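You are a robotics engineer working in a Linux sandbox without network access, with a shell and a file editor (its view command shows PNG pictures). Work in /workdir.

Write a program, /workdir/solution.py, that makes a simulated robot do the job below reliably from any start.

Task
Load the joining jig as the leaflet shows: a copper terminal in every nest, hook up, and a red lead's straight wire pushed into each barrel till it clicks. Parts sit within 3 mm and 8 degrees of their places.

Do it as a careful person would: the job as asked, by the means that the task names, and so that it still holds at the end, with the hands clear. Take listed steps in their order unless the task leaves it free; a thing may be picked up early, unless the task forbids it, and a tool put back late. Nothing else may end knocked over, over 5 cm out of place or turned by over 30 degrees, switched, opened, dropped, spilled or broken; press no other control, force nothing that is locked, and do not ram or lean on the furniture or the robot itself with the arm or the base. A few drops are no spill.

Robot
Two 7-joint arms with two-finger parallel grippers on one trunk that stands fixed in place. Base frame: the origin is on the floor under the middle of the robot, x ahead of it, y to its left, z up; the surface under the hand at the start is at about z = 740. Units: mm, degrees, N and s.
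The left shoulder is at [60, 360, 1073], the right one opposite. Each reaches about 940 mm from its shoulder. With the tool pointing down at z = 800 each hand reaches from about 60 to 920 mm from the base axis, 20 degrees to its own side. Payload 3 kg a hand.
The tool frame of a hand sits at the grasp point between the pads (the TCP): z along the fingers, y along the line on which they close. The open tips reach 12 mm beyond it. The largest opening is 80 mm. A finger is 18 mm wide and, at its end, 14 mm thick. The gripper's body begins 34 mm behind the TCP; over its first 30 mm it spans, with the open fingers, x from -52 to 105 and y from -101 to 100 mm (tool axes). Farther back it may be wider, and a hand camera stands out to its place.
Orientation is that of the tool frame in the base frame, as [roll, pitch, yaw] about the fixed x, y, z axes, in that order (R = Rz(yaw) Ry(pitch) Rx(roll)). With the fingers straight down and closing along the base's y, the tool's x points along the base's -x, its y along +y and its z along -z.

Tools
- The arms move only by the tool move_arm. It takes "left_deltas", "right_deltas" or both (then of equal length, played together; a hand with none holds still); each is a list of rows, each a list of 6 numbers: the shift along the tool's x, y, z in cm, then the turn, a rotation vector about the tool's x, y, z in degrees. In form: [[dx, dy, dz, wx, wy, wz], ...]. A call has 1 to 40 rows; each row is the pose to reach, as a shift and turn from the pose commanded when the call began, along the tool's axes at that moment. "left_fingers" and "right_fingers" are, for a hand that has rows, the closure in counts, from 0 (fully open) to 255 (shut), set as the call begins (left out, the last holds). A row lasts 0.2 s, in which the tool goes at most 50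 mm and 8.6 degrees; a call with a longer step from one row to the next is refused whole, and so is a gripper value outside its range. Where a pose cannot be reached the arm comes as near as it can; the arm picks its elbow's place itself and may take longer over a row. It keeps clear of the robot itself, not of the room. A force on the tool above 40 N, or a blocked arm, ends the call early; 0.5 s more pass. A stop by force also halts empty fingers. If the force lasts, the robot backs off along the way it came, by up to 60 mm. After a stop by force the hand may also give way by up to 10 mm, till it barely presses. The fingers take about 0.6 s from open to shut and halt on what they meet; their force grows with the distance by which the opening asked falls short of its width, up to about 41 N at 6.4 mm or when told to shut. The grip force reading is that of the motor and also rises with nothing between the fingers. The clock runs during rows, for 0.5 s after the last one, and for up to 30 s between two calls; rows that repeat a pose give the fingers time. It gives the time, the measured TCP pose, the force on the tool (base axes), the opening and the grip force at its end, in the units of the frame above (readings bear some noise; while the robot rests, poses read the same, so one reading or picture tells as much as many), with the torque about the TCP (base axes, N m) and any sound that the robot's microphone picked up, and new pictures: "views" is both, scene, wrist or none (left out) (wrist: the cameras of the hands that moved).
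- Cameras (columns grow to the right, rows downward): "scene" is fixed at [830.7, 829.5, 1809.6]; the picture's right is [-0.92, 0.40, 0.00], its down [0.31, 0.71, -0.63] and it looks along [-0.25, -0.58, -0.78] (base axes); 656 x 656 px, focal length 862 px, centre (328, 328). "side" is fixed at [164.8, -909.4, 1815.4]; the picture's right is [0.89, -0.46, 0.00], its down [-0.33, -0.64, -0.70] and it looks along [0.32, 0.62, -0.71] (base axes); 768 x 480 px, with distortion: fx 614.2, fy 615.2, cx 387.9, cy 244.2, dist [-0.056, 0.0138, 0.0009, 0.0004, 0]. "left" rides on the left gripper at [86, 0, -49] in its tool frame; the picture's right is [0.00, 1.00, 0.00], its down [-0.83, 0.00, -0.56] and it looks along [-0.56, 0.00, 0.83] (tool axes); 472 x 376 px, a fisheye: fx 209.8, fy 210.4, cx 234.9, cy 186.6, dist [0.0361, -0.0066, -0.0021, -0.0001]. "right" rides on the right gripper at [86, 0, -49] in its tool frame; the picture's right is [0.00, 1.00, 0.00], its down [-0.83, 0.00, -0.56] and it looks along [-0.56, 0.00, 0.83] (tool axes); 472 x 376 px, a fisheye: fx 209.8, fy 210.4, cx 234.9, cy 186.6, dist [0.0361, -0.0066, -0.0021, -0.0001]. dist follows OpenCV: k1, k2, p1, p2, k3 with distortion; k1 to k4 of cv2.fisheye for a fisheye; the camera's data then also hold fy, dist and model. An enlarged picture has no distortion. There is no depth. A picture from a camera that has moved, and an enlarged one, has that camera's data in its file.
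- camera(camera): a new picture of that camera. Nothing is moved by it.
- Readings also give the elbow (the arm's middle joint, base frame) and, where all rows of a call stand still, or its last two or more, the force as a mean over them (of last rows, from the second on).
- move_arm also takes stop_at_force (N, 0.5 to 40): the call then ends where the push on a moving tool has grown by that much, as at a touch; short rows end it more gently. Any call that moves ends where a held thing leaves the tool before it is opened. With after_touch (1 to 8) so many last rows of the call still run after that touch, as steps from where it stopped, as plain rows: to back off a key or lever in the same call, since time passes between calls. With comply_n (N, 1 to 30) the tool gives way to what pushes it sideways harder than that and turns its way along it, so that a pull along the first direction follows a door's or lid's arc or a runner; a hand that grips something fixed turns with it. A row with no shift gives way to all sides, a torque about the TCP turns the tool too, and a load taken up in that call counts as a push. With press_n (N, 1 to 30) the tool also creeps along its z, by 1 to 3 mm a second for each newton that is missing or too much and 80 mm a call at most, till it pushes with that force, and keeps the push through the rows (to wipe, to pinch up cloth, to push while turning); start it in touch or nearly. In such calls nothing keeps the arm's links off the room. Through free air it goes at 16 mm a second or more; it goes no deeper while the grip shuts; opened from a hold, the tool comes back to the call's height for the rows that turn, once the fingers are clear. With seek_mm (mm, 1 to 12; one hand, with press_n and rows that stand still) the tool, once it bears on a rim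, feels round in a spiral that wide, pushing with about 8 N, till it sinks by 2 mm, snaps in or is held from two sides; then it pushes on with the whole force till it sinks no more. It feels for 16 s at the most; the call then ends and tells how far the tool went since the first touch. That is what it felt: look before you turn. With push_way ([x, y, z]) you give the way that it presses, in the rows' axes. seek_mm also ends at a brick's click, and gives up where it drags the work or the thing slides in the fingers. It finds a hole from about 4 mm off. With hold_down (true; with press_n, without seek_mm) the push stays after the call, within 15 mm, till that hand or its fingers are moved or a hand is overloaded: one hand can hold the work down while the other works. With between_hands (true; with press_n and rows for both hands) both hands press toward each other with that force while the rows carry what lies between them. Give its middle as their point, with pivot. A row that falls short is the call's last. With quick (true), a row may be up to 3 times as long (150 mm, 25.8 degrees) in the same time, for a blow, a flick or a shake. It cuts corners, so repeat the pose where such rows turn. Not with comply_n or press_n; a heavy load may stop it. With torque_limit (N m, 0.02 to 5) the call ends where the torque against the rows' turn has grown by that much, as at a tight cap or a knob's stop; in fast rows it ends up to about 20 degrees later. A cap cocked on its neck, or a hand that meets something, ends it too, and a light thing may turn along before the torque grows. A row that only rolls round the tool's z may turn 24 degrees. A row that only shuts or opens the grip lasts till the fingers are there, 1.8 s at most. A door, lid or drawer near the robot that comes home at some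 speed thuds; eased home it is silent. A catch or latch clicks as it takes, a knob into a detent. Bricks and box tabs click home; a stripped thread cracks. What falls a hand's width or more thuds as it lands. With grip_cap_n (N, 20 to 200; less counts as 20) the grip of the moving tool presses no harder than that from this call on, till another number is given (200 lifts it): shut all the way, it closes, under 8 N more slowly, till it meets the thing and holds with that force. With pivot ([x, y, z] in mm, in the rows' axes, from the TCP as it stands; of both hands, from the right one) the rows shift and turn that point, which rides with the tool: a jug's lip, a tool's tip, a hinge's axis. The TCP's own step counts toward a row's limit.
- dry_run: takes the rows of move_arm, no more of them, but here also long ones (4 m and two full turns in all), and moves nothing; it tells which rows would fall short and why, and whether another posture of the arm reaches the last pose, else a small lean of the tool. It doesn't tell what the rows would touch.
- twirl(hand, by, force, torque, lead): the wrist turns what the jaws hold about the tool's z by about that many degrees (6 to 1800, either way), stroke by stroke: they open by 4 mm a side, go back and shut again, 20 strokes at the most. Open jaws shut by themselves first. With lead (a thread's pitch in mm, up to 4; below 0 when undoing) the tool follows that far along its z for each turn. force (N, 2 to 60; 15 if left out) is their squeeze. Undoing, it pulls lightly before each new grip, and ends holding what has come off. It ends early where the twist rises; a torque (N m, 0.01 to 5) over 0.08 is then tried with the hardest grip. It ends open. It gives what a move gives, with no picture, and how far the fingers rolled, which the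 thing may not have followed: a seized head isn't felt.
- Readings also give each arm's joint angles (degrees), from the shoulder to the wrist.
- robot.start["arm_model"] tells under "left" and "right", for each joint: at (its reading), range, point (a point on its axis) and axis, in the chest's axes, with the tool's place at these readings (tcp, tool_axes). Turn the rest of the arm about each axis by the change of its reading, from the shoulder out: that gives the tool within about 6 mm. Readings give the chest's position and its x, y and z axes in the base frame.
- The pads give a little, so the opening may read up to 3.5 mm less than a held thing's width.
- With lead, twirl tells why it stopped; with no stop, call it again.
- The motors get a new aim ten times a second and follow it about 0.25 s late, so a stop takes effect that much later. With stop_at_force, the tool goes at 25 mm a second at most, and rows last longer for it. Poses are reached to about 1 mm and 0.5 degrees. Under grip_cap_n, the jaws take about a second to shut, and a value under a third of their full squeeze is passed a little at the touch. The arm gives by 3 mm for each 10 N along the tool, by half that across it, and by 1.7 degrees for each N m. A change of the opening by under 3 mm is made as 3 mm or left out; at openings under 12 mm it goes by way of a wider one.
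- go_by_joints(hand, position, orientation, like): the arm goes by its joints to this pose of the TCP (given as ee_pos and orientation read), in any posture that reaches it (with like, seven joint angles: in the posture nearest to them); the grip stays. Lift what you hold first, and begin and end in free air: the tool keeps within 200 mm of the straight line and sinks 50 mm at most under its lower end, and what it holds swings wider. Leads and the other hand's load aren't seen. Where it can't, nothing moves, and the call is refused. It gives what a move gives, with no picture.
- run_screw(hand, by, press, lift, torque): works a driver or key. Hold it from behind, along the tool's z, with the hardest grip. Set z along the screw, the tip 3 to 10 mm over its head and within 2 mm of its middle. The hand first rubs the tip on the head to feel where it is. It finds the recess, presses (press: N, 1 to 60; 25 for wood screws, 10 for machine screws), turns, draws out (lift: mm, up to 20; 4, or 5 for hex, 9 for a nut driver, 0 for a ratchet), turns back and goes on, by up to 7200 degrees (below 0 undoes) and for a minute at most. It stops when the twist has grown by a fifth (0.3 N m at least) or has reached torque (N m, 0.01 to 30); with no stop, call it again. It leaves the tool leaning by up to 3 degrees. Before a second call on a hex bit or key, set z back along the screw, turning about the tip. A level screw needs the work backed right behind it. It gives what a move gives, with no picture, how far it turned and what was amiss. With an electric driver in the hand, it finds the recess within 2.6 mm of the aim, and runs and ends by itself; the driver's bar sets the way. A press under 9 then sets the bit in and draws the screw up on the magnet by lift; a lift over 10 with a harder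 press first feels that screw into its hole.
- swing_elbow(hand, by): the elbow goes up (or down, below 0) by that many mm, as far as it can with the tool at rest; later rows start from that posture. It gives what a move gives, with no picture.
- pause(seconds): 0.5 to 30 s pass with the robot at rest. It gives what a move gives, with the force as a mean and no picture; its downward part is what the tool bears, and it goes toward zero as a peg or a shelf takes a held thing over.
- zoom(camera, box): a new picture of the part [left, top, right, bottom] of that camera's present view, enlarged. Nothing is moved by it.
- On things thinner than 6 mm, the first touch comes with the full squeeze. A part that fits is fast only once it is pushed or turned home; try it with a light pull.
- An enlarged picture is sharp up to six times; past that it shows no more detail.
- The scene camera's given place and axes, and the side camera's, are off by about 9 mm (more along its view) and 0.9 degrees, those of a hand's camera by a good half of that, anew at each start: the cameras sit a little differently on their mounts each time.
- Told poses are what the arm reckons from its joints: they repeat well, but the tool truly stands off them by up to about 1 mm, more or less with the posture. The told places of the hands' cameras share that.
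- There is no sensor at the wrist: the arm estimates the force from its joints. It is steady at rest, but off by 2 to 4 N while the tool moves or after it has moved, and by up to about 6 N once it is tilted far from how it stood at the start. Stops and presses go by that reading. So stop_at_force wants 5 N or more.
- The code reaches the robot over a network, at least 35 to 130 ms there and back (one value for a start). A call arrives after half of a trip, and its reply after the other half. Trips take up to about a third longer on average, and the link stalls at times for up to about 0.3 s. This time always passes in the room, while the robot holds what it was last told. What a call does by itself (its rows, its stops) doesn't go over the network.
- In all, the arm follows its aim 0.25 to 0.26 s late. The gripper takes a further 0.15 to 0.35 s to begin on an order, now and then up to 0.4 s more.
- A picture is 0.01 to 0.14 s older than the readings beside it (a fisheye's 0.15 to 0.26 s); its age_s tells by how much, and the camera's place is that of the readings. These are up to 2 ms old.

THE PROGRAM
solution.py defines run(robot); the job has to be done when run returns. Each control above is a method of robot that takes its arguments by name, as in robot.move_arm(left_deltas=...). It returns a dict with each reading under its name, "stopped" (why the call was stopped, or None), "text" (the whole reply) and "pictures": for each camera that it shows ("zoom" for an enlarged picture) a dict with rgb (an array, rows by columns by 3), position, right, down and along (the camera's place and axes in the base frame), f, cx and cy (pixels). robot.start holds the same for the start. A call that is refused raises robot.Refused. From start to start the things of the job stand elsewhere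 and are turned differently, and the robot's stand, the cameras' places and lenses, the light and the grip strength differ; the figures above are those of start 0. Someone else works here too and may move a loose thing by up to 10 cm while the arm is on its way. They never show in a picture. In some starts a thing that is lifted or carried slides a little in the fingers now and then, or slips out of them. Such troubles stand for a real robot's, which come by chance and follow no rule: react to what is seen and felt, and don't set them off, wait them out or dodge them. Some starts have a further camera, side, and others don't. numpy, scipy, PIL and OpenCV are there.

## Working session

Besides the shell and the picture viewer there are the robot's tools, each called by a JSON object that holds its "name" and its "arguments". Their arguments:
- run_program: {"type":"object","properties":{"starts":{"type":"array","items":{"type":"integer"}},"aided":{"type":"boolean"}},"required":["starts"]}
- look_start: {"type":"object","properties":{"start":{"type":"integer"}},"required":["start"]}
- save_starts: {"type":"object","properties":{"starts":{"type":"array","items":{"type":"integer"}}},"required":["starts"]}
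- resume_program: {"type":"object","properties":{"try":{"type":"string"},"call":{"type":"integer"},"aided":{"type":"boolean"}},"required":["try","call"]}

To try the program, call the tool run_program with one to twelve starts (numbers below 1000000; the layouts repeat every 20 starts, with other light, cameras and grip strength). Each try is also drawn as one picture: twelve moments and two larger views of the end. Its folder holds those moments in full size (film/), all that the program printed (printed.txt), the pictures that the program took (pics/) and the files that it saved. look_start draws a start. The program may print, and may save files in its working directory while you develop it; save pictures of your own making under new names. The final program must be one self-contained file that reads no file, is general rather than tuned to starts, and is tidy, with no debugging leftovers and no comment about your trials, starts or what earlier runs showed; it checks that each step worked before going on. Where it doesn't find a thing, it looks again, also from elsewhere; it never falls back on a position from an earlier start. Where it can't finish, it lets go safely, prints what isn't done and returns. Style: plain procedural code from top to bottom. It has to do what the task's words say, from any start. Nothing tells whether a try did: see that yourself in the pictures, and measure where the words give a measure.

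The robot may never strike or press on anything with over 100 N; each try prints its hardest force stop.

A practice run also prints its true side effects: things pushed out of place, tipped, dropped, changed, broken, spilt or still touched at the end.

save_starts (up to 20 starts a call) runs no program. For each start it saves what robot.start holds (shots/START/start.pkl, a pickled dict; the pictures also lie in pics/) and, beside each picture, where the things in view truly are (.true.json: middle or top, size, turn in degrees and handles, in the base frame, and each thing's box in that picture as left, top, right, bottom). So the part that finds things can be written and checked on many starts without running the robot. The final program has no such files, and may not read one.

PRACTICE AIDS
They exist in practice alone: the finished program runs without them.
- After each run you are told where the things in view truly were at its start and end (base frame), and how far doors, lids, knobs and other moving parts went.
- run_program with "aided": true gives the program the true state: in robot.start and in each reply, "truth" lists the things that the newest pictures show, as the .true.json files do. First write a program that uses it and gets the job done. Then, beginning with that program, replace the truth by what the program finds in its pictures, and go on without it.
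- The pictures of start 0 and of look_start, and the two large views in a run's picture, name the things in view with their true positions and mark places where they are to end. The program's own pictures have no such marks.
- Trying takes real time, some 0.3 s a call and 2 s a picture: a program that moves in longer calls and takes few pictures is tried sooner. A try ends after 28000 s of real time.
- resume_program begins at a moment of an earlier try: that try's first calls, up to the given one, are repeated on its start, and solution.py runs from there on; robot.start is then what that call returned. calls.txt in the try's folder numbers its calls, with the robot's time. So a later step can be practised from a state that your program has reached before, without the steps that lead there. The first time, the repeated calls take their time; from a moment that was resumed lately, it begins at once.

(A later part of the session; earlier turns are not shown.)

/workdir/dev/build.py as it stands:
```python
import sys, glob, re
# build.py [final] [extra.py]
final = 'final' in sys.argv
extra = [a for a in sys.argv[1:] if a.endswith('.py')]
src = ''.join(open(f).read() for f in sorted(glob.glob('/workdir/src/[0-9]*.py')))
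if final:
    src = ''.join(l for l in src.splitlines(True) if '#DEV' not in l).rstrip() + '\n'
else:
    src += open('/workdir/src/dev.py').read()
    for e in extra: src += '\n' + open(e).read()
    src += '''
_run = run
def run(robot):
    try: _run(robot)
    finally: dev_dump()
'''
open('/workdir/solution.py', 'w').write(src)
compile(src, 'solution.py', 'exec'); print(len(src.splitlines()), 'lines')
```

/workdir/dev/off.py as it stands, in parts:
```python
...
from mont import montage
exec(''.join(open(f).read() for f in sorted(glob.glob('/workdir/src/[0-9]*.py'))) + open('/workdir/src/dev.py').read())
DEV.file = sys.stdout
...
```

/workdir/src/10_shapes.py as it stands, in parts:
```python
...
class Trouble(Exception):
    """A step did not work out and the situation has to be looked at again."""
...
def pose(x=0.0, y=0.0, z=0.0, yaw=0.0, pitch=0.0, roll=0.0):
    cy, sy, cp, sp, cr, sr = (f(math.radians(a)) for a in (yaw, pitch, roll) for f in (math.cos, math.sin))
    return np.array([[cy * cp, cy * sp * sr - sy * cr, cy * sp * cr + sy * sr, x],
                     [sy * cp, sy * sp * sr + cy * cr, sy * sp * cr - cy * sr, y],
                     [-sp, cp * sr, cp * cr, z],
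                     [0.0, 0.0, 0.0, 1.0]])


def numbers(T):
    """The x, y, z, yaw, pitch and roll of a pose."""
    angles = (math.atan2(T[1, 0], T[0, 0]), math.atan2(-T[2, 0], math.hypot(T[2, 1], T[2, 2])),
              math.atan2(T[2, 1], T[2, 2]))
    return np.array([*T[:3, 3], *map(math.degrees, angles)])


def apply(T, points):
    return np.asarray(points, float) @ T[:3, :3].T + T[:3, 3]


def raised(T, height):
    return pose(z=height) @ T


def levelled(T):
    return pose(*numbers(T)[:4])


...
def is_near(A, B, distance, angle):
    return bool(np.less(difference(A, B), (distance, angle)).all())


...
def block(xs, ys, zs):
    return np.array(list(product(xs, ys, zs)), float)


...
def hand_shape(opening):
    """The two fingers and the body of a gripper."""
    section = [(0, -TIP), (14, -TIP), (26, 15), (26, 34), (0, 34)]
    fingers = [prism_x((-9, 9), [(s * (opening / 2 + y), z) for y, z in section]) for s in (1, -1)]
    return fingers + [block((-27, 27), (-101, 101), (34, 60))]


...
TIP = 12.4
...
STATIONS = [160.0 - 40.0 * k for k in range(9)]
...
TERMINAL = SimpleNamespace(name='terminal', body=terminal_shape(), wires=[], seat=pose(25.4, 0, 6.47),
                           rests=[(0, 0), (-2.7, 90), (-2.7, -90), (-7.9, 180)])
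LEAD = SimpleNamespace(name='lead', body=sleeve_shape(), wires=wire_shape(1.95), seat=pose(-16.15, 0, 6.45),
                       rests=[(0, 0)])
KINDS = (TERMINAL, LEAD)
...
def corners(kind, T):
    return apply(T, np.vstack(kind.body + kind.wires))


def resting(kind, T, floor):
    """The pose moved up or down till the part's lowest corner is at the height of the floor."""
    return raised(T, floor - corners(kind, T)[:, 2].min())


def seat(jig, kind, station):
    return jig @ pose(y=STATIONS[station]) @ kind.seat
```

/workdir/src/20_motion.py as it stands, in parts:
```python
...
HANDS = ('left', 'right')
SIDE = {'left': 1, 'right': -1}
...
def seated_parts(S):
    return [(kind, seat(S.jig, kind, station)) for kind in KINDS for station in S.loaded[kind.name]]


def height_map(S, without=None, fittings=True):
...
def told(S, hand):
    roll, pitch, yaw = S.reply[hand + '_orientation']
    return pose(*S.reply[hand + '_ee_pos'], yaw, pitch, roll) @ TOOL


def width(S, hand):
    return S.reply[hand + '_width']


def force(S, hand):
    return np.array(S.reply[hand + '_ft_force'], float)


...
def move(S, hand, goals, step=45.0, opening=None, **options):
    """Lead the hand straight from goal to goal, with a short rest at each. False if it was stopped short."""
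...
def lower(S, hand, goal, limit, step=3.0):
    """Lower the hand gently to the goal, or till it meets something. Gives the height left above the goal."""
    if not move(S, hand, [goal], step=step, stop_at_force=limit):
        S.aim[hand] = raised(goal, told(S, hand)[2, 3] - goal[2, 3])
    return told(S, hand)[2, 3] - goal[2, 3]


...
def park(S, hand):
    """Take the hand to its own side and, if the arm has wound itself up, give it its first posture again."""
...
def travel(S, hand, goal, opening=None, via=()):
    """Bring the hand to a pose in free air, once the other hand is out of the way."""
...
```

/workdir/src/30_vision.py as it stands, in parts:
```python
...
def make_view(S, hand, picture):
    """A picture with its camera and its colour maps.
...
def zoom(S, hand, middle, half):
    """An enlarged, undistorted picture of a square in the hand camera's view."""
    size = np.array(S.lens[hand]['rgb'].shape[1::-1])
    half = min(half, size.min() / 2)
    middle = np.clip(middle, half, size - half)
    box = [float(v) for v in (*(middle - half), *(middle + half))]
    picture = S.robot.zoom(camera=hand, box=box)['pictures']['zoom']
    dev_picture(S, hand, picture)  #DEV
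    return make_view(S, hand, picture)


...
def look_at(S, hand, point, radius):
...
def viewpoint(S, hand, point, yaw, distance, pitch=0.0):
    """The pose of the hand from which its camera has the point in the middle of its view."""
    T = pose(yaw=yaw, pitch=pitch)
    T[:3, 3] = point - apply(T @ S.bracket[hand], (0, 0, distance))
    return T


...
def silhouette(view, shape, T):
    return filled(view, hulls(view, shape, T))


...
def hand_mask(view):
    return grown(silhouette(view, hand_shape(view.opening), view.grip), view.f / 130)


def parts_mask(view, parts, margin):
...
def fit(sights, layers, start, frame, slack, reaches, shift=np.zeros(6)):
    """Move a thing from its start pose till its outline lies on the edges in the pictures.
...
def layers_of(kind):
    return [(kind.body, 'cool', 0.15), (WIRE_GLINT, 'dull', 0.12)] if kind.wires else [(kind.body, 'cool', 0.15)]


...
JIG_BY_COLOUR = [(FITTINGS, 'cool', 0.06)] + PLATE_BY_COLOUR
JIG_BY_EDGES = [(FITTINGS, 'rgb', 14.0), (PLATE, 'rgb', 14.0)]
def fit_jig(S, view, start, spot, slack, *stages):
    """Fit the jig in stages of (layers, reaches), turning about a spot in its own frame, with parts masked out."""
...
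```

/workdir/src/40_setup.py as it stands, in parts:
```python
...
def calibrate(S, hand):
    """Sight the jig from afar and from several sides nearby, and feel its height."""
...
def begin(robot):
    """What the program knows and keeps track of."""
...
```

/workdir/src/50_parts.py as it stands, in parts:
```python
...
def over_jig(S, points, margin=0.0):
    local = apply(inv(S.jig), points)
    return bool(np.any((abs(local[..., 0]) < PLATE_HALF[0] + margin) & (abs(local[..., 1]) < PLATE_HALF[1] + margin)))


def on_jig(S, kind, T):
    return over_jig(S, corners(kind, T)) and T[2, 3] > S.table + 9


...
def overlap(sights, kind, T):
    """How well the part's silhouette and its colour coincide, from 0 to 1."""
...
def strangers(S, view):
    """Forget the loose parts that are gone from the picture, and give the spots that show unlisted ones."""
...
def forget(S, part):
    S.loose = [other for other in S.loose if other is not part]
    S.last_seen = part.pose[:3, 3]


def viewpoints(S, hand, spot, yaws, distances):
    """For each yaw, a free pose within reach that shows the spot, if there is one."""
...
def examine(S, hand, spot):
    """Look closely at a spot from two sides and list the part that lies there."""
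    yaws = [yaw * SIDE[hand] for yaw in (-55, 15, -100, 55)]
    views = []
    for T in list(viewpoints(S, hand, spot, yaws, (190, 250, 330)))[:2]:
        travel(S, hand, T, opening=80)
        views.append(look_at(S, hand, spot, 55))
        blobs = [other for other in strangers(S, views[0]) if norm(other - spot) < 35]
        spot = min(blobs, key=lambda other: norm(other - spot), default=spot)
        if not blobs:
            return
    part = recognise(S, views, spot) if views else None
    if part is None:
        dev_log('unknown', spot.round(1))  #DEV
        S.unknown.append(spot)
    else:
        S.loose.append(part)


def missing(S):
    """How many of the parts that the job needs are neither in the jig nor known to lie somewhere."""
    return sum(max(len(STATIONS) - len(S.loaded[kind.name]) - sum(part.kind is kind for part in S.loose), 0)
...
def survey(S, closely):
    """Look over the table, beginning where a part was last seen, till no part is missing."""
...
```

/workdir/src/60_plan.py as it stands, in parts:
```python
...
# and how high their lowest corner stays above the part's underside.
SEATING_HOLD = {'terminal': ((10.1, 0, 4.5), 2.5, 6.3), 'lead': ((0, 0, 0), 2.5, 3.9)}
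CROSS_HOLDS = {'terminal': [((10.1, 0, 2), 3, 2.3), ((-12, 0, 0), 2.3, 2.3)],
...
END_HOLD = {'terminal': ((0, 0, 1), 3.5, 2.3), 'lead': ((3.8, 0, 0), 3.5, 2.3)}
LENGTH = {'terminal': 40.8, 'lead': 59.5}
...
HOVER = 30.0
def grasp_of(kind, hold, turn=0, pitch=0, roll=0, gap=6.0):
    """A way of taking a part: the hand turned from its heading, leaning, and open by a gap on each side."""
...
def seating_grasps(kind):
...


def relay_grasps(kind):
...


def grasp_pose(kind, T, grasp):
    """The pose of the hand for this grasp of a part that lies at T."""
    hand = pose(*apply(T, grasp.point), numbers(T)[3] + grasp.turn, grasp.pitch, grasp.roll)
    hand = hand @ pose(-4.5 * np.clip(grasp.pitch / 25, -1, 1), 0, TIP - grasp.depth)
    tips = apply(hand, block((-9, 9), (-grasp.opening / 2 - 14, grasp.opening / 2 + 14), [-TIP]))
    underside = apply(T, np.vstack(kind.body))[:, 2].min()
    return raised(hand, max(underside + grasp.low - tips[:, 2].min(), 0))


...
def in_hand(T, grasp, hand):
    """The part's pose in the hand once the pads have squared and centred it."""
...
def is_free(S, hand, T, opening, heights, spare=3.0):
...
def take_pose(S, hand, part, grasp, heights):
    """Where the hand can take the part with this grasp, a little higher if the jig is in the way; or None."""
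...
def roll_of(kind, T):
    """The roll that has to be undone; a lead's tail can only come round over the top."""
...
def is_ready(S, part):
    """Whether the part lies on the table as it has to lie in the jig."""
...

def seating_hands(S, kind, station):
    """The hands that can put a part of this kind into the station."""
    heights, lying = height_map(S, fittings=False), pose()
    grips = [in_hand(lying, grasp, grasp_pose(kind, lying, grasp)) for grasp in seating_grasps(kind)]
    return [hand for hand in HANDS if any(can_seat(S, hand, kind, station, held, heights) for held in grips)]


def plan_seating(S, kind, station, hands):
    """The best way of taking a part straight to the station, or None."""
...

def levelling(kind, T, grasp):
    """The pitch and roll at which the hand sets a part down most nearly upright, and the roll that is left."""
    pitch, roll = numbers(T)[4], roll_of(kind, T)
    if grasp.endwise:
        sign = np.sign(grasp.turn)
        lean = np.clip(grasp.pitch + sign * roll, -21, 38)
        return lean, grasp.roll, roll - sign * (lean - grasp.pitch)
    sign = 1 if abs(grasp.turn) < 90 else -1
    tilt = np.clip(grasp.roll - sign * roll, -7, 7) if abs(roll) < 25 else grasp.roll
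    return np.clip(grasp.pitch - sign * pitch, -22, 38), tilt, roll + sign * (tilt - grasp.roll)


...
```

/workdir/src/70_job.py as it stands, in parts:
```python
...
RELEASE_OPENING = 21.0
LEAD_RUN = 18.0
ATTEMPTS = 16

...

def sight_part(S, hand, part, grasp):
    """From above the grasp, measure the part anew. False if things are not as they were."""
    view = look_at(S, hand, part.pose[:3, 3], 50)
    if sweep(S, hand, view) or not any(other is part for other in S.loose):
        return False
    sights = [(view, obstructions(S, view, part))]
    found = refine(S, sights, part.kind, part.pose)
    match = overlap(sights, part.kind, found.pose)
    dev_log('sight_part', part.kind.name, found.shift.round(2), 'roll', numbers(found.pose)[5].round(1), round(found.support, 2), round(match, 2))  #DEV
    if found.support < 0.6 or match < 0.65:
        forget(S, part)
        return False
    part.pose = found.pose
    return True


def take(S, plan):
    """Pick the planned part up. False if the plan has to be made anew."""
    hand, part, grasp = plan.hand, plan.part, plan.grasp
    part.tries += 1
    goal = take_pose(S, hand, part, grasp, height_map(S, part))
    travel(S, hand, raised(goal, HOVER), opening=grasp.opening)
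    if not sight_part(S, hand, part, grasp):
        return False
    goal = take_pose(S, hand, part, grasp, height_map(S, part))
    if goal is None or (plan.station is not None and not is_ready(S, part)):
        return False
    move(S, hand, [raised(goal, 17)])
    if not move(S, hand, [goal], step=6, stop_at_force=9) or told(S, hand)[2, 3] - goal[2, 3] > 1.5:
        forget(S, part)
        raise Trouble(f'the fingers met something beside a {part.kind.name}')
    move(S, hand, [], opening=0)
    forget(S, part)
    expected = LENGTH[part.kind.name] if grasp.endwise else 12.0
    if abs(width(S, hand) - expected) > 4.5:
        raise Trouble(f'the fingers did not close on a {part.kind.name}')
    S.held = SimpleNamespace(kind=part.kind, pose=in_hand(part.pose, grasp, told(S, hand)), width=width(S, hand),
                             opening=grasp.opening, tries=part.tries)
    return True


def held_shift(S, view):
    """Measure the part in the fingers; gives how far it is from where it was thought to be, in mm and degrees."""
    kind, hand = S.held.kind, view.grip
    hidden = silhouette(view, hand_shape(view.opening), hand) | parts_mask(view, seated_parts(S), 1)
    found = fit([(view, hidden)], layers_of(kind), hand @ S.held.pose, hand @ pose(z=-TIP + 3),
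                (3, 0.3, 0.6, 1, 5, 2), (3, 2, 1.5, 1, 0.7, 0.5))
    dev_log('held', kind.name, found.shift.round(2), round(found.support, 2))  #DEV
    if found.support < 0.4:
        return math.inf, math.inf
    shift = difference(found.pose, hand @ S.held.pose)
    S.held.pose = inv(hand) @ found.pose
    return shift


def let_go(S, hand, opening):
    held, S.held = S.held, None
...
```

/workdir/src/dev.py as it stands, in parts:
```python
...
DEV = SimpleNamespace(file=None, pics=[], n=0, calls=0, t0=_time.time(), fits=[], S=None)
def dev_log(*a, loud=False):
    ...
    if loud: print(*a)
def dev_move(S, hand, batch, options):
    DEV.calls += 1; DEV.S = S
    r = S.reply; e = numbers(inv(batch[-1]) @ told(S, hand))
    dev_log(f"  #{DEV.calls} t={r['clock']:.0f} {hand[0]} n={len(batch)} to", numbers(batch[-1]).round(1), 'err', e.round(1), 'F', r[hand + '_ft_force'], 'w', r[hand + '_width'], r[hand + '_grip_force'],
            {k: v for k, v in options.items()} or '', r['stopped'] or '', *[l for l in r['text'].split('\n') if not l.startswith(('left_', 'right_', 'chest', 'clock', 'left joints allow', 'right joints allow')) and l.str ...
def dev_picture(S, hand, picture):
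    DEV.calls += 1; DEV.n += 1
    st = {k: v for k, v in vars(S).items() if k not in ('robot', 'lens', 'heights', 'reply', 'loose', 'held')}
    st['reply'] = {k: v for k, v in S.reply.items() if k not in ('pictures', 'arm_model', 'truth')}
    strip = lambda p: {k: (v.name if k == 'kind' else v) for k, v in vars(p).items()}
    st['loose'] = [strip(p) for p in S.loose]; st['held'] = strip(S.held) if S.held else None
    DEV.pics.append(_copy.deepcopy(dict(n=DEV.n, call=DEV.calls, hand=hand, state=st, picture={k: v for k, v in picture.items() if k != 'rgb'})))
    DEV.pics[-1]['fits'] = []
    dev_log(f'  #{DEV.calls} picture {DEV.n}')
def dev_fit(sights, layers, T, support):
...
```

```bash
cd /workdir && cat > dev/ed.py <<'E'
def sub(path, old, new):
    s = open(path).read()
    assert s.count(old) == 1, (path, old[:60], s.count(old))
    open(path, 'w').write(s.replace(old, new))
def between(path, a, b, new):
    s = open(path).read(); i = s.index(a); j = s.index(b, i) if b else len(s)
    open(path, 'w').write(s[:i] + new + s[j:])
E
python3 - <<'E'
import sys; sys.path.insert(0,'dev')
from ed import *
P='src/60_plan.py'
between(P, "def levelling(", None, '''def levelling(kind, held):
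    """The pitch and roll at which the hand sets its part down most nearly upright, and the roll that is left."""
    yaw, pitch, roll = *numbers(held)[3:5], roll_of(kind, held)
    cos, sin = math.cos(math.radians(yaw)), math.sin(math.radians(yaw))
    lean = np.clip(-sin * roll - cos * pitch, -21, 38)
    tilt = np.clip(sin * pitch - cos * roll, -7, 7) * (abs(sin) > 0.7 or abs(roll) < 25)
    return lean, tilt, roll + cos * tilt + sin * lean


def find_spot(S, hand, held, receivers, y, heights):
    """The pose of the hand that sets its part down on the clear table before the jig, near y; or None."""
    spots = sorted(product((-125, -165, -205), range(-280, 281, 20)), key=lambda spot: abs(spot[1] - y) - spot[0])
    taken = [part.pose[:3, 3] for part in S.loose if part is not held.source] + S.unknown
    kind, next_grasp = held.kind, seating_grasps(held.kind)[0]
    fingertips = block((-9, 9), (-held.opening / 2 - 14, held.opening / 2 + 14), [-TIP])
    for heading in (0, 30, -30, 60, -60, 100, -100):
        T = pose(0, 0, 0, 0, *levelling(kind, held.pose)[:2])
        T = pose(yaw=numbers(S.jig)[3] + heading - numbers(T @ held.pose)[3]) @ T
        height = S.table + max(-corners(kind, T @ held.pose)[:, 2].min(), 1.0 - apply(T, fingertips)[:, 2].min())
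        for spot in spots:
            place = apply(S.jig, (*spot, 0))
            goal = pose(*(place - (T @ held.pose)[:3, 3])[:2], height) @ T
            next_pose = grasp_pose(kind, resting(kind, levelled(goal @ held.pose), S.table), next_grasp)
            if (all(norm((other - place)[:2]) > 70 for other in taken)
                    and is_free(S, hand, goal, held.opening, heights, 15)
                    and any(is_free(S, other, next_pose, 25, heights, 15) for other in receivers)):
                return goal
    return None


def holding(part, grasp, hand):
    """What the hand holds once it has shut at this pose."""
    return SimpleNamespace(kind=part.kind, source=part, pose=in_hand(part.pose, grasp, hand), opening=grasp.opening)


def plan_relay(S, parts, receivers, y):
    """The best way of bringing one of the parts to a clear spot, upright or more nearly so; or None."""
    options = []
    for part in parts:
        for grasp in relay_grasps(part.kind):
            held = holding(part, grasp, pose(0, 0, 0, numbers(part.pose)[3] + grasp.turn, grasp.pitch, grasp.roll))
            _, tilt, left = levelling(part.kind, held.pose)
            cost = grasp.effort + 8 * part.tries + (25 + 0.6 * abs(left)) * (abs(left) > 3) + 0.2 * abs(tilt)
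            options += [(cost + 2 * (hand != S.working), hand, part, grasp) for hand in HANDS]
    maps = {id(part): height_map(S, part) for part in parts}
    for _, hand, part, grasp in sorted(options, key=lambda option: option[0]):
        T = take_pose(S, hand, part, grasp, maps[id(part)])
        if T is not None and find_spot(S, hand, holding(part, grasp, T), receivers, y, maps[id(part)]) is not None:
            return SimpleNamespace(hand=hand, part=part, grasp=grasp, station=None, receivers=receivers, y=y)
    return None


def plan_step(S, kind, station):
    """What to do next for the station: clear the jig, seat a part, or bring one within reach."""
    strays = [part for part in S.loose if on_jig(S, part.kind, part.pose) and part.tries < 6]
    plan = strays and plan_relay(S, strays, HANDS, apply(inv(S.jig), strays[0].pose[:3, 3])[1])
    if plan:
        return plan
    hands = seating_hands(S, kind, station)
    parts = [part for part in S.loose if part.kind is kind]
    return hands and (plan_seating(S, kind, station, hands) or plan_relay(S, parts, hands, STATIONS[station]))

''')
sub(P, '''def seating_hands(''', '''def fingers_fit(kind, held):
    """Whether the fingertips stay over a station's walls or rails, and short of its end, with the part so held."""
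    x, _, z = apply(kind.seat @ inv(held), block((-9, 9), (-8.5, 8.5), (-TIP, 4 - TIP))).T
    wall, end = (6.5, 46.2) if kind is TERMINAL else (3.0, 0.0)
    return z.min() > wall - 0.3 and x.max() < end


def seating_hands(''')

P='src/50_parts.py'
sub(P, '''    else:
        S.loose.append(part)


def missing''', '''    elif not adopt(S, part):
        S.loose.append(part)


def adopt(S, part):
    """List a part as loaded if it sits in a station; a lead only if it has clicked in there."""
    for station in S.joined if part.kind is LEAD else range(len(STATIONS)):
        if is_near(part.pose, seat(S.jig, part.kind, station), 2.3, 7.5):
            S.loaded[part.kind.name].add(station)
            return True
    return False


def missing''')

P='src/70_job.py'
between(P, "def take(", None, '''def take(S, plan):
    """Pick the planned part up. False if the plan has to be made anew."""
    hand, part, grasp = plan.hand, plan.part, plan.grasp
    part.tries += 1
    goal = take_pose(S, hand, part, grasp, height_map(S, part))
    planned_roll = roll_of(part.kind, part.pose)
    travel(S, hand, raised(goal, HOVER), opening=grasp.opening)
    if not sight_part(S, hand, part):
        return False
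    goal = take_pose(S, hand, part, grasp, height_map(S, part))
    if goal is None or (abs(roll_of(part.kind, part.pose) - planned_roll) > 4 if plan.station is None
                        else not is_ready(S, part)):
        part.tries -= 0.75
        return False
    move(S, hand, [raised(goal, 17)])
    height = lower(S, hand, goal, 9, step=6)
    if 0.7 < height < 2:
        height = lower(S, hand, raised(goal, 0.3 - height), 9) + 0.3 - height
    forget(S, part)
    if height > 2:
        raise Trouble(f'the fingers met something beside a {part.kind.name}')
    move(S, hand, [], opening=0)
    if abs(width(S, hand) - (LENGTH[part.kind.name] if grasp.endwise else 12.0)) > 4.5:
        raise Trouble(f'the fingers did not close on a {part.kind.name}')
    S.held = holding(part, grasp, told(S, hand))
    S.held.width = width(S, hand)
    if part.kind is LEAD:
        withdraw(S, hand, part.pose)
    return True


def withdraw(S, hand, T):
    """If the wire of the lead that was taken at T is in a barrel, draw it out before the lead is lifted."""
    x, y, _ = apply(inv(S.jig) @ T, (33.3, 0, 0))
    for station in S.loaded[TERMINAL.name]:
        if abs(y - STATIONS[station]) < 4 and 2 < x < 21 and abs(numbers(inv(S.jig) @ T)[3]) < 15:
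            S.joined.discard(station)
            move(S, hand, [pose(*(-(x + 8) * S.jig[:3, 0])) @ S.aim[hand]], step=3)


def measure_held(S, view):
    """Measure how the part lies in the fingers. False if it cannot be made out."""
    kind, hand = S.held.kind, view.grip
    sights = [(view, silhouette(view, hand_shape(view.opening), hand) | parts_mask(view, seated_parts(S), 1))]
    start, pads = hand @ S.held.pose, hand @ pose(z=3 - TIP)
    reaches = (3, 2, 1.5, 1, 0.7, 0.5)
    found = fit(sights, layers_of(kind), start, pads, (5, 0.3, 1, 0.3, 12, 1), reaches)
    if found.support < 0.75:
        fits = [fit(sights, layers_of(kind), start, pads, (8, 0.3, 3, 0.3, 30, 1), reaches, np.array([x, 0, 0, 0, pitch, 0.0]))
                for x, pitch in product((-6, 0, 6), (-40, -20, 0, 20, 40))]
        found = max(fits + [found], key=lambda found: found.support)
    dev_log('held', kind.name, found.shift.round(2), round(found.support, 2))  #DEV
    if abs(found.shift[2]) < 1.1 and abs(found.shift[4]) < 3.5:
        found = fit(sights, layers_of(kind), start, pads, (5, 0.3, 0.05, 0.1, 0.15, 0.3), reaches)
        dev_log('held tight', kind.name, found.shift.round(2), round(found.support, 2))  #DEV
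    if found.support > 0.4:
        S.held.pose = inv(hand) @ found.pose
    return found.support > 0.4


def let_go(S, hand, opening):
    held, S.held = S.held, None
    S.last_seen = (told(S, hand) @ held.pose)[:3, 3]
    move(S, hand, [], opening=opening)
    move(S, hand, [raised(S.aim[hand], HOVER)], step=12)


def set_down(S, hand, receivers, y):
    """Lay the held part on a clear spot of the table, and list it there."""
    held = S.held
    for rest in range(5, -1, -1):
        goal = find_spot(S, hand, held, receivers, y, height_map(S))
        if goal is None:
            goal = find_spot(S, hand, held, HANDS, y, height_map(S))
        if goal is None:
            S.unknown = []
            raise Trouble(f'no clear spot was found for a {held.kind.name}')
        before = held.pose
        spot = (goal @ before)[:3, 3]
        travel(S, hand, raised(goal, HOVER + 8))
        view = look_at(S, hand, spot + (0, 0, 15), 55)
        seen = measure_held(S, view)
        blocked = [other for other in strangers(S, view) if norm(other - spot) < 55 and seen and rest]
        S.unknown += blocked
        if not blocked and is_near(held.pose, before, 3, 3):
            break
    move(S, hand, [raised(goal, 6 if seen else 25)])
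    lower(S, hand, raised(goal, -5), 6, step=2.5)
    lying = told(S, hand) @ held.pose
    let_go(S, hand, held.opening)
    part = SimpleNamespace(kind=held.kind, pose=resting(held.kind, levelled(lying), S.table), tries=held.source.tries)
    if abs(numbers(lying)[5]) > 12 or not seen:
        examine(S, hand, lying[:3, 3])
    else:
        S.loose.append(part)
        sight_part(S, hand, part)


# ---------------------------------------------------------------- loading a station

def arrive(S, hand, station, back):
    """Bring the held part over its station and measure both. Gives the hand's pose that seats it, and the jig's."""
    kind, jig = S.held.kind, S.jig_for[hand]
    hover = raised(seat(jig, kind, station) @ pose(-back) @ inv(S.held.pose), 17)
    before = pose(*(jig[:3, 0] * (-95 - apply(inv(jig), hover[:3, 3])[0]))) @ hover
    travel(S, hand, hover, via=[] if norm(S.aim[hand][:3, 3] - hover[:3, 3]) < 40 else [before])
    view = look_at(S, hand, apply(jig, (-5 - back / 2, STATIONS[station], 5)), 58)
    if not measure_held(S, view) or not fingers_fit(kind, S.held.pose) or not is_near(view.grip @ S.held.pose, levelled(view.grip @ S.held.pose), 1, 12):
        raise Trouble(f'the {kind.name} has moved in the fingers')
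    if any(abs(apply(inv(jig), spot)[1] - STATIONS[station]) < 45 and over_jig(S, spot) for spot in strangers(S, view)):
        raise Trouble(f'something lies in the way at station {station + 1}')
    jig = local_jig(S, view, station)
    return seat(jig, kind, station) @ inv(S.held.pose), jig


def local_jig(S, view, station):
    """The jig's pose as the arm reckons it in its present posture."""
    found = fit_jig(S, view, S.jig_for[view.hand], (0, STATIONS[station], 0), (1, 1, 0.5, 0.3, 0.1, 0.1),
                    (JIG_BY_COLOUR, (2, 1.5, 1.2)), (JIG_BY_EDGES, (0.7, 0.5, 0.4)))
    dev_log('local_jig', station, found.shift.round(2), round(found.support, 2))  #DEV
    if found.support < 0.45:
        raise Trouble(f'station {station + 1} could not be made out')
    return found.pose


def sits_right(S, view, jig, kind, station, distance, angle):
    """Whether the picture shows a part of this kind in the station, within a distance and an angle of its seat."""
    place = seat(jig, kind, station)
    others = [(other, seat(jig, other, k)) for other in KINDS for k in S.loaded[other.name]
              if other is not kind or k != station]
    sights = [(view, hand_mask(view) | parts_mask(view, others, 0.5))]
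    found = fit(sights, layers_of(kind), place, place, (3, 1.5, 0.5, 5, 4, 6), (2.5, 1.5, 1, 0.7, 0.5))
    match = overlap(sights, kind, found.pose)
    dev_log('sits', kind.name, station, found.shift.round(2), round(found.support, 2), round(match, 2))  #DEV
    return found.support > 0.5 and match > 0.6 and is_near(found.pose, place, distance, angle)


def confirm(S, hand, kind, station):
    """Look at a part that has just been let go, and list it as loaded."""
    S.loaded[kind.name].add(station)
    view = look_at(S, hand, seat(S.jig_for[hand], kind, station)[:3, 3], 55)
    if not sits_right(S, view, local_jig(S, view, station), kind, station, 1.5, 7.5 if kind is LEAD else 4):
        raise Trouble(f'the {kind.name} does not sit right in station {station + 1}')


def bed_down(S, hand, goal):
    """Lower the held part to where it should come to lie, with a light push. False if it stays higher."""
    move(S, hand, [raised(goal, 7)], step=10)
    return lower(S, hand, raised(goal, -0.7), 9) < 2.3


def place_terminal(S, hand, station):
    for _ in range(3):
        goal, _ = arrive(S, hand, station, 0)
        if bed_down(S, hand, goal):
            let_go(S, hand, RELEASE_OPENING)
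            return confirm(S, hand, TERMINAL, station)
        dev_log('RETRY terminal', station, loud=True)  #DEV
    raise Trouble(f'the terminal did not go down into nest {station + 1}')


def push_home(S, hand, home, way):
    """Push in small steps past the pose at which the lead is home, till it clicks. Ends with the push eased."""
    idle = force(S, hand) @ way
    for beyond in np.arange(1.5, 14, 1.5):
        if S.clicked:
            break
        move(S, hand, [pose(*(beyond * way)) @ home], step=1.5)
        advance = (told(S, hand) - home)[:3, 3] @ way
        dev_log('push', beyond, round(advance, 2), round(idle - force(S, hand) @ way, 1), S.clicked)  #DEV
        if advance > 3 or idle - force(S, hand) @ way > 31:
            break
    ahead = (S.aim[hand] - told(S, hand))[:3, 3] @ way
    move(S, hand, [pose(*(-(ahead - 0.3) * way)) @ S.aim[hand]], step=3)


def insert_lead(S, hand, station):
    for _ in range(3):
        home, jig = arrive(S, hand, station, LEAD_RUN)
        way = jig[:3, 0]
        start = pose(*(-LEAD_RUN * way)) @ home
        S.clicked = False
        if bed_down(S, hand, start):
            home = raised(home, np.clip(told(S, hand)[2, 3] - start[2, 3], 0, 1) - 0.3)
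            if move(S, hand, [pose(*(-3 * way)) @ home], step=3, stop_at_force=14):
                push_home(S, hand, home, way)
            if S.clicked:
                S.joined.add(station)
                let_go(S, hand, RELEASE_OPENING)
                return confirm(S, hand, LEAD, station)
            move(S, hand, [start], step=5, stop_at_force=25)
        dev_log('RETRY lead', station, loud=True)  #DEV
    raise Trouble(f'the lead did not click into barrel {station + 1}')


def inspect(S, stations):
    """Look at the stations from the side, and strike out the parts that do not sit right."""
    for station in stations:
        kinds = [kind for kind in KINDS if station in S.loaded[kind.name]]
        for hand in sorted(HANDS, key=lambda hand: hand != S.working) if kinds else ():
            spot = apply(S.jig_for[hand], (0, STATIONS[station], 5))
            T = next(viewpoints(S, hand, spot, [-20 * SIDE[hand]], [170]), None)
            if T is not None:
                travel(S, hand, T, opening=80)
                view = look_at(S, hand, spot, 62)
                jig = local_jig(S, view, station)
                for kind in kinds:
                    if not sits_right(S, view, jig, kind, station, 2.4, 8):
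                        S.loaded[kind.name].remove(station)
                        S.last_seen = spot
                break


def recover(S):
    """After a step that failed: empty the hand, and see again what is where on the jig."""
    hand = S.working
    if hand is not None and S.aim[hand][2, 3] < S.table + 70:
        if S.held is None:
            move(S, hand, [], opening=max(width(S, hand) + 9, RELEASE_OPENING))
        move(S, hand, [raised(S.aim[hand], HOVER)], step=12)
    place = S.aim[hand][:3, 3] if S.held else S.last_seen
    y = apply(inv(S.jig), place)[1] if place is not None else 0
    if S.held:
        set_down(S, hand, HANDS, y)
    if place is not None and over_jig(S, place, 60):
        inspect(S, [k for k, other in enumerate(STATIONS) if abs(other - y) < 70])
    S.troubled = False


def load(S, kind, station):
    """Get one part into one station, by as many steps as it takes."""
    for _ in range(ATTEMPTS):
        try:
            if S.troubled:
                recover(S)
            if missing(S) > S.lost:
                survey(S, closely=True)
            if station in S.loaded[kind.name] or (kind is LEAD and station not in S.loaded[TERMINAL.name]):
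                return
            plan = plan_step(S, kind, station)
            if not plan:
                return
            dev_log('PLAN', kind.name, station, plan.hand, numbers(plan.part.pose).round(0), 'direct' if plan.station is not None else 'relay', {k: v for k, v in vars(plan.grasp).items() if k in ('point', 'turn', 'pitch', 'roll', 'opening')})  #DEV
            if not take(S, plan):
                continue
            if plan.station is None:
                set_down(S, plan.hand, plan.receivers, plan.y)
            elif kind is TERMINAL:
                place_terminal(S, plan.hand, station)
            else:
                insert_lead(S, plan.hand, station)
        except Trouble as trouble:
            dev_trouble(S, kind.name, station, trouble)  #DEV
            S.troubled = True


def run(robot):
    S = begin(robot)
    try:
        park(S, 'right')
        for hand in HANDS:
            calibrate(S, hand)
        survey(S, closely=False)
        others = range(1, len(STATIONS))
        order = [(TERMINAL, 0), (LEAD, 0), *product([TERMINAL], others), *product([LEAD], others)]
        for _ in range(3):
            for kind, station in order:
                load(S, kind, station)
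            if S.troubled:
                recover(S)
            inspect(S, reversed(range(len(STATIONS))))
            if all(station in S.loaded[kind.name] for kind, station in order):
                break
        park(S, S.working)
    except Trouble as trouble:
        print(f'Stopped: {trouble}.')
    for kind in KINDS:
        empty = [station + 1 for station in range(len(STATIONS)) if station not in S.loaded[kind.name]]
        print(f'Not done: no {kind.name} seated in stations {empty}.' if empty else f'Every {kind.name} is seated.')
''')
sub(P, "def sight_part(S, hand, part, grasp):", "def sight_part(S, hand, part):")
sub(P, "ATTEMPTS = 16", "ATTEMPTS = 14")

P='src/dev.py'
sub(P, "def dev_move(S, hand, batch, options):\n    DEV.calls += 1; DEV.S = S", '''class DevStop(Exception): pass
DEV.troubles, DEV.max_troubles, DEV.max_calls = 0, 10, 1100
def dev_trouble(S, *a):
    DEV.troubles += 1
    dev_log('TROUBLE', *a, f'(call {DEV.calls})', loud=True)
    if DEV.troubles >= DEV.max_troubles: raise DevStop
def dev_move(S, hand, batch, options):
    if DEV.calls > DEV.max_calls: raise DevStop
    DEV.calls += 1; DEV.S = S''')
sub(P, "r[hand + '_grip_force'],\n", "r[hand + '_grip_force'], 'J', np.round(r[hand + '_joint angles']).astype(int),\n")
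sub(P, "r['stopped'] or '', *[l for l", "'STOP' if r['stopped'] else '', *[l[:170] for l")
sub(P, "strip = lambda p: {k: (v.name if k == 'kind' else v) for k, v in vars(p).items()}", "strip = lambda p: {k: (v.name if k == 'kind' else v) for k, v in vars(p).items() if k != 'source'}")
sub('dev/build.py', "    try: _run(robot)\n", "    try: _run(robot)\n    except DevStop: print('DEV STOP')\n")
E
cat > dev/t3.py <<'E'
def truth_of(S, point):
    return min(S.truth, key=lambda t: math.dist(t['centre'], point), default=None)
E
python3 dev/build.py && python3 - <<'E'
import sys; sys.path.insert(0,'/workdir/dev')
from off import *
for kind in KINDS:
    for g in seating_grasps(kind):
        lying=pose(); held=in_hand(lying,g,grasp_pose(kind,lying,g))
        x,_,z=apply(kind.seat@inv(held), block((-9,9),(-8.5,8.5),(-TIP,4-TIP))).T
        print(kind.name,g.pitch,z.min().round(2),x.max().round(2),fingers_fit(kind,held))
for kind,roll in ((TERMINAL,90),(TERMINAL,-90),(TERMINAL,180),(LEAD,20),(LEAD,-120),(LEAD,4)):
    part=SimpleNamespace(kind=kind,pose=pose(500,0,746,10,-2,roll))
    for turn,pitch in ((90,36),(90,-22),(-90,36),(-90,-22),(0,0),(180,-10)):
        g=grasp_of(kind,END_HOLD[kind.name],turn,pitch,0)
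        h=holding(part,g,pose(0,0,0,10+turn,pitch,0)); lean,tilt,left=levelling(kind,h.pose)
        print(kind.name,roll,turn,pitch,np.round([lean,tilt,left],1),numbers(pose(0,0,0,0,lean,tilt)@h.pose)[3:].round(1))
E
```

```text
1553 lines
terminal 0 8.47 44.5 True
terminal 0 8.47 44.5 True
terminal -10 7.77 46.57 False
terminal -10 7.77 46.57 False
lead 0 4.0 -7.15 True
lead 0 4.0 -7.15 True
lead -10 4.0 -5.08 True
lead -10 4.0 -5.08 True
terminal 90 90 36 [38.   1.6 88. ] [-90.  -0.  88.]
terminal 90 90 -22 [38.   1.9 30. ] [-90.  -0.  30.]
terminal 90 -90 36 [-21.   -1.6  33. ] [90.  0. 33.]
terminal 90 -90 -22 [-21.   -1.9  91. ] [90.  0. 91.]
terminal 90 0 0 [ 2. -0. 90.] [ 0.  0. 90.]
terminal 90 180 -10 [-12.   0.  90.] [180.   0.  90.]
terminal -90 90 36 [-21.    1.6 -33. ] [-90.   0. -33.]
terminal -90 90 -22 [-21.    1.9 -91. ] [-90.   0. -91.]
terminal -90 -90 36 [ 38.   -1.6 -88. ] [ 90.  -0. -88.]
terminal -90 -90 -22 [ 38.   -1.9 -30. ] [ 90.  -0. -30.]
terminal -90 0 0 [  2.   0. -90.] [  0.   0. -90.]
terminal -90 180 -10 [-12.  -0. -90.] [180.  -0. -90.]
terminal 180 90 36 [ -21.     1.6 -123. ] [ -90.    0. -123.]
terminal 180 90 -22 [ 38.    1.9 120. ] [-90.  -0. 120.]
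terminal 180 -90 36 [-21.   -1.6 123. ] [ 90.   0. 123.]
terminal 180 -90 -22 [  38.    -1.9 -120. ] [  90.   -0. -120.]
terminal 180 0 0 [   2.    0. -180.] [  0.   0. 180.]
terminal 180 180 -10 [ -12.   -0. -180.] [180.  -0. 180.]
lead 20 90 36 [38.   1.6 18. ] [-90.  -0.  18.]
lead 20 90 -22 [-2.   1.9  0. ] [-90.   0.  -0.]
lead 20 -90 36 [16.  -1.6  0. ] [90.  0. -0.]
lead 20 -90 -22 [-21.   -1.9  21. ] [90.  0. 21.]
lead 20 0 0 [ 2. -7. 13.] [ 0.2  0.  13. ]
lead 20 180 -10 [-12.   7.  13.] [-178.5    0.1   13.2]
lead -120 90 36 [-21.    1.6 -63. ] [-90.   0. -63.]
lead -120 90 -22 [ -21.     1.9 -121. ] [ -90.    0. -121.]
lead -120 -90 36 [  38.    -1.6 -118. ] [  90.   -0. -118.]
lead -120 -90 -22 [ 38.   -1.9 -60. ] [ 90.  -0. -60.]
lead -120 0 0 [   2.    0. -120.] [   0.    0. -120.]
lead -120 180 -10 [ -12.   -0. -120.] [ 180.   -0. -120.]
lead 4 90 36 [38.   1.6  2. ] [-90.   0.   2.]
lead 4 90 -22 [-18.    1.9   0. ] [-90.   0.   0.]
lead 4 -90 36 [32.  -1.6  0. ] [90.  0. -0.]
lead 4 -90 -22 [-21.   -1.9   5. ] [90.  0.  5.]
lead 4 0 0 [ 2. -4.  0.] [0.1 0.  0. ]
lead 4 180 -10 [-12.   4.  -0.] [-179.2    0.     0.1]
```

```bash
cd /workdir && python3 - <<'E'
import sys; sys.path.insert(0,'dev')
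from ed import *
P='src/60_plan.py'
sub(P, "hand = hand @ pose(-4.5 * np.clip(grasp.pitch / 25, -1, 1), 0, TIP - grasp.depth)", "hand = hand @ pose(np.interp(grasp.pitch, (-25, -10, 10, 25), (4.5, 0, 0, -4.5)), 0, TIP - grasp.depth)")
sub(P, "SEATING_HOLD = {'terminal': ((10.1, 0, 4.5), 2.5, 6.3)", "SEATING_HOLD = {'terminal': ((9.6, 0, 4.5), 2.5, 6.3)")
sub('src/30_vision.py', "    picture = S.robot.zoom(camera=hand, box=box)['pictures']['zoom']\n    dev_picture(S, hand, picture)  #DEV\n    return make_view(S, hand, picture)",
 "    reply = S.robot.zoom(camera=hand, box=box)\n    dev_picture(S, hand, reply['pictures']['zoom'], reply.get('truth'))  #DEV\n    return make_view(S, hand, reply['pictures']['zoom'])")
sub('src/dev.py', "def dev_picture(S, hand, picture):", "def dev_picture(S, hand, picture, truth):")
sub('src/dev.py', "    DEV.pics[-1]['fits'] = []\n", "    DEV.pics[-1]['fits'] = []; DEV.pics[-1]['truth'] = truth\n")
E
cat > dev/t3.py <<'E'
def rear_look(S, hand, T, label):
    yaw = numbers(T)[3]
    travel(S, hand, viewpoint(S, hand, T[:3, 3], yaw, 150, -30), opening=60)
    view = look_at(S, hand, apply(T, (-10, 0, 0)), 40)
    others = [p for p in S.loose if norm(p.pose[:3, 3] - T[:3, 3]) > 10]
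    f = fit([(view, hand_mask(view))], layers_of(LEAD), T, levelled(T), (5, 5, 0.15, 15, 0.3, 10), (3, 2, 1.5, 1, 0.7, 0.5))
    tr = DEV.pics[-1]['truth']
    dev_log('REAR', label, 'pic', DEV.n, numbers(f.pose).round(1), round(f.support, 2), str(tr)[:0], loud=True)

def run(robot):
    S = begin(robot)
    park(S, 'right')
    for hand in HANDS:
        calibrate(S, hand)
    survey(S, False)
    leads = sorted([p for p in S.loose if p.kind is LEAD], key=lambda p: p.pose[0, 3])
    for k, part in enumerate(leads[:5]):
        rear_look(S, 'right', part.pose, f'{k} fresh')
        for rep in range(2):
            plan = None
            for _ in range(4):
                plan = plan_relay(S, [part], HANDS, -200 + 90 * k)
                if take(S, plan): break
            set_down(S, plan.hand, HANDS, -200 + 90 * k)
            part = S.loose[-1]
            dev_log('  hover roll', numbers(part.pose).round(1), loud=True)
            rear_look(S, 'right', part.pose, f'{k} relayed')
    for st in (8, 7, 6):
        load(S, TERMINAL, st); load(S, LEAD, st)
        rear_look(S, 'right', seat(S.jig_for['right'], LEAD, st), f'seated {st}')
    hand = 'right'
    for st, turn in ((8, 10), (7, -10)):
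        T = seat(S.jig_for[hand], LEAD, st)
        g = seating_grasps(LEAD)[0]
        G = raised(grasp_pose(LEAD, T, g), 0.6)
        A, B = (T @ pose(roll=a) @ inv(T) @ G for a in (-turn / 2, turn / 2))
        travel(S, hand, raised(A, 25), opening=21)
        lower(S, hand, A, 9); move(S, hand, [], opening=0)
        move(S, hand, [G, B], step=1)
        dev_log('twist moment', S.reply['right_moment'], loud=True)
        look_at(S, hand, T[:3, 3], 50)
        move(S, hand, [], opening=21); move(S, hand, [raised(B, 25)])
        rear_look(S, hand, T, f'twisted {st} {turn}')
    park(S, S.working)
E
python3 dev/build.py dev/t3.py
```

```text
1598 lines
```

{"name": "run_program", "arguments": {"starts": [0], "aided": true}}

```text
start 0: the program ran to its end; ended at 416 s after 335 calls; force stops 0; side effects: none; picture: runs/012_start0/film.png
truly, at the start (base frame, mm): large copper terminal middle [430.0, 199.0, 747.0], turned -109.0 degrees; large copper terminal middle [498.0, 250.0, 747.0], turned -108.0 degrees; large copper terminal middle [534.0, 368.0, 747.0], turned -46.0 degrees; large copper terminal middle [572.0, 225.0, 747.0], turned -101.0 degrees; large copper terminal middle [539.0, 304.0, 747.0], turned -111.0 degrees; large copper terminal middle [649.0, 262.0, 747.0], turned -61.0 degrees; large copper terminal middle [787.0, 226.0, 747.0], turned -117.0 degrees; large copper terminal middle [780.0, 310.0, 747.0], turned -59.0 degrees; large copper terminal middle [686.0, 324.0, 747.0], turned -113.0 degrees; thick red lead middle [520.0, -284.0, 746.0], turned -94.0 degrees; thick red lead middle [517.0, -334.0, 746.0], turned -107.0 degrees; thick red lead middle [499.0, -412.0, 746.0], turned -88.0 degrees;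 thick red lead middle [693.0, -213.0, 746.0], turned -96.0 degrees; thick red lead middle [597.0, -277.0, 746.0], turned -137.0 degrees; thick red lead middle [599.0, -420.0, 746.0], turned -127.0 degrees; thick red lead middle [672.0, -276.0, 746.0], turned -70.0 degrees
truly, at the end (base frame, mm): large copper terminal middle [430.0, 199.0, 747.0], turned -109.0 degrees; large copper terminal middle [498.0, 250.0, 747.0], turned -108.0 degrees; large copper terminal middle [534.0, 368.0, 747.0], turned -46.0 degrees; large copper terminal middle [572.0, 225.0, 747.0], turned -101.0 degrees; large copper terminal middle [539.0, 304.0, 747.0], turned -111.0 degrees; large copper terminal middle [649.0, 262.0, 747.0], turned -61.0 degrees; large copper terminal middle [604.0, -140.0, 759.0], turned -90.0 degrees; large copper terminal middle [604.0, -180.0, 759.0], turned -90.0 degrees; large copper terminal middle [604.0, -100.0, 759.0], turned -90.0 degrees; thick red lead middle [457.0, -41.0, 747.0], turned -90.0 degrees; thick red lead middle [456.0, -142.0, 746.0], turned -90.0 degrees; thick red lead middle [456.0, -221.0, 746.0], turned -90.0 degrees; thick red lead middle [565.0, -102.0, 757.0], turned -90.0 degrees; thick red lead middle [456.0, 39.0, 747.0], turned -90.0 degrees; thick red lead middle [457.0, 119.0, 747.0], turned -90.0 degrees; thick red lead middle [672.0, -276.0, 746.0], turned -70.0 degrees
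REAR 0 fresh pic 34 [ 499.  -409.1  746.4    2.    -0.3    3.1] 0.9 
  hover roll [ 453.1 -220.4  746.4   -0.6   -0.1   -2.4]
REAR 0 relayed pic 38 [ 453.4 -220.3  746.5    0.1   -0.3    1.9] 0.93 
  hover roll [ 452.5 -219.1  746.4   -0.8   -0.2   -3.4]
REAR 0 relayed pic 42 [ 453.7 -218.6  746.5    0.4   -0.4    2.6] 0.91 
REAR 1 fresh pic 43 [ 515.8 -332.5  746.4  -17.1   -0.4    3.9] 0.92 
  hover roll [ 452.9 -139.7  746.3   -0.8   -0.1   -4.1]
REAR 1 relayed pic 48 [ 453.4 -139.   746.4    0.2   -0.3    1.6] 0.92 
  hover roll [ 452.5 -139.8  746.3   -0.5   -0.1   -4.1]
REAR 1 relayed pic 52 [ 453.6 -139.6  746.4    0.6   -0.4    1.4] 0.93 
REAR 2 fresh pic 53 [ 517.3 -282.5  746.4   -3.6   -0.3    1. ] 0.94 
  hover roll [453.2 -39.1 746.3  -0.5  -0.1  -6.4]
REAR 2 relayed pic 57 [454.1 -39.  746.4   0.1  -0.3   0.5] 0.92 
  hover roll [453.5 -38.6 746.3   0.1  -0.1  -4. ]
REAR 2 relayed pic 61 [455.5 -38.8 746.4   0.6  -0.3   2.6] 0.93 
REAR 3 fresh pic 62 [ 596.2 -273.5  746.4  -46.9   -0.4    1.6] 0.94 
  hover roll [453.2  41.  746.3  -0.6  -0.  -13.1]
REAR 3 relayed pic 66 [455.3  42.1 746.4   0.4  -0.3  -6.9] 0.89 
  hover roll [453.2  41.3 746.3  -1.   -0.   -2.4]
REAR 3 relayed pic 70 [454.4  41.6 746.4   0.5  -0.3   2.4] 0.91 
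REAR 4 fresh pic 71 [ 597.7 -416.4  746.4  -36.9   -0.5    1.2] 0.93 
  hover roll [453.8 120.8 746.4  -0.2  -0.1  -2.7]
REAR 4 relayed pic 75 [454.2 120.6 746.5   0.2  -0.4   1.8] 0.92 
  hover roll [453.6 120.8 746.3  -0.5  -0.   -4.4]
REAR 4 relayed pic 79 [454.3 121.7 746.4   0.6  -0.3   2.7] 0.91 
REAR seated 8 pic 86 [ 563.2 -179.3  756.5    0.3   -0.1    2.5] 0.84 
REAR seated 7 pic 93 [ 563.5 -140.   756.5    0.1   -0.     2.8] 0.79 
REAR seated 6 pic 100 [ 563.1 -100.2  756.5    0.2   -0.1    2.5] 0.83 
twist moment [-0.16, 0.2, -0.25]
REAR twisted 8 10 pic 102 [ 562.3 -179.6  756.5   -0.3   -0.2    3.3] 0.86 
twist moment [0.11, 0.32, -0.22]
REAR twisted 7 -10 pic 104 [ 562.8 -141.1  756.5    0.6   -0.2    5.6] 0.86 
real time 300 cpu 22 calls 335 pictures 104 clock 415.8
```

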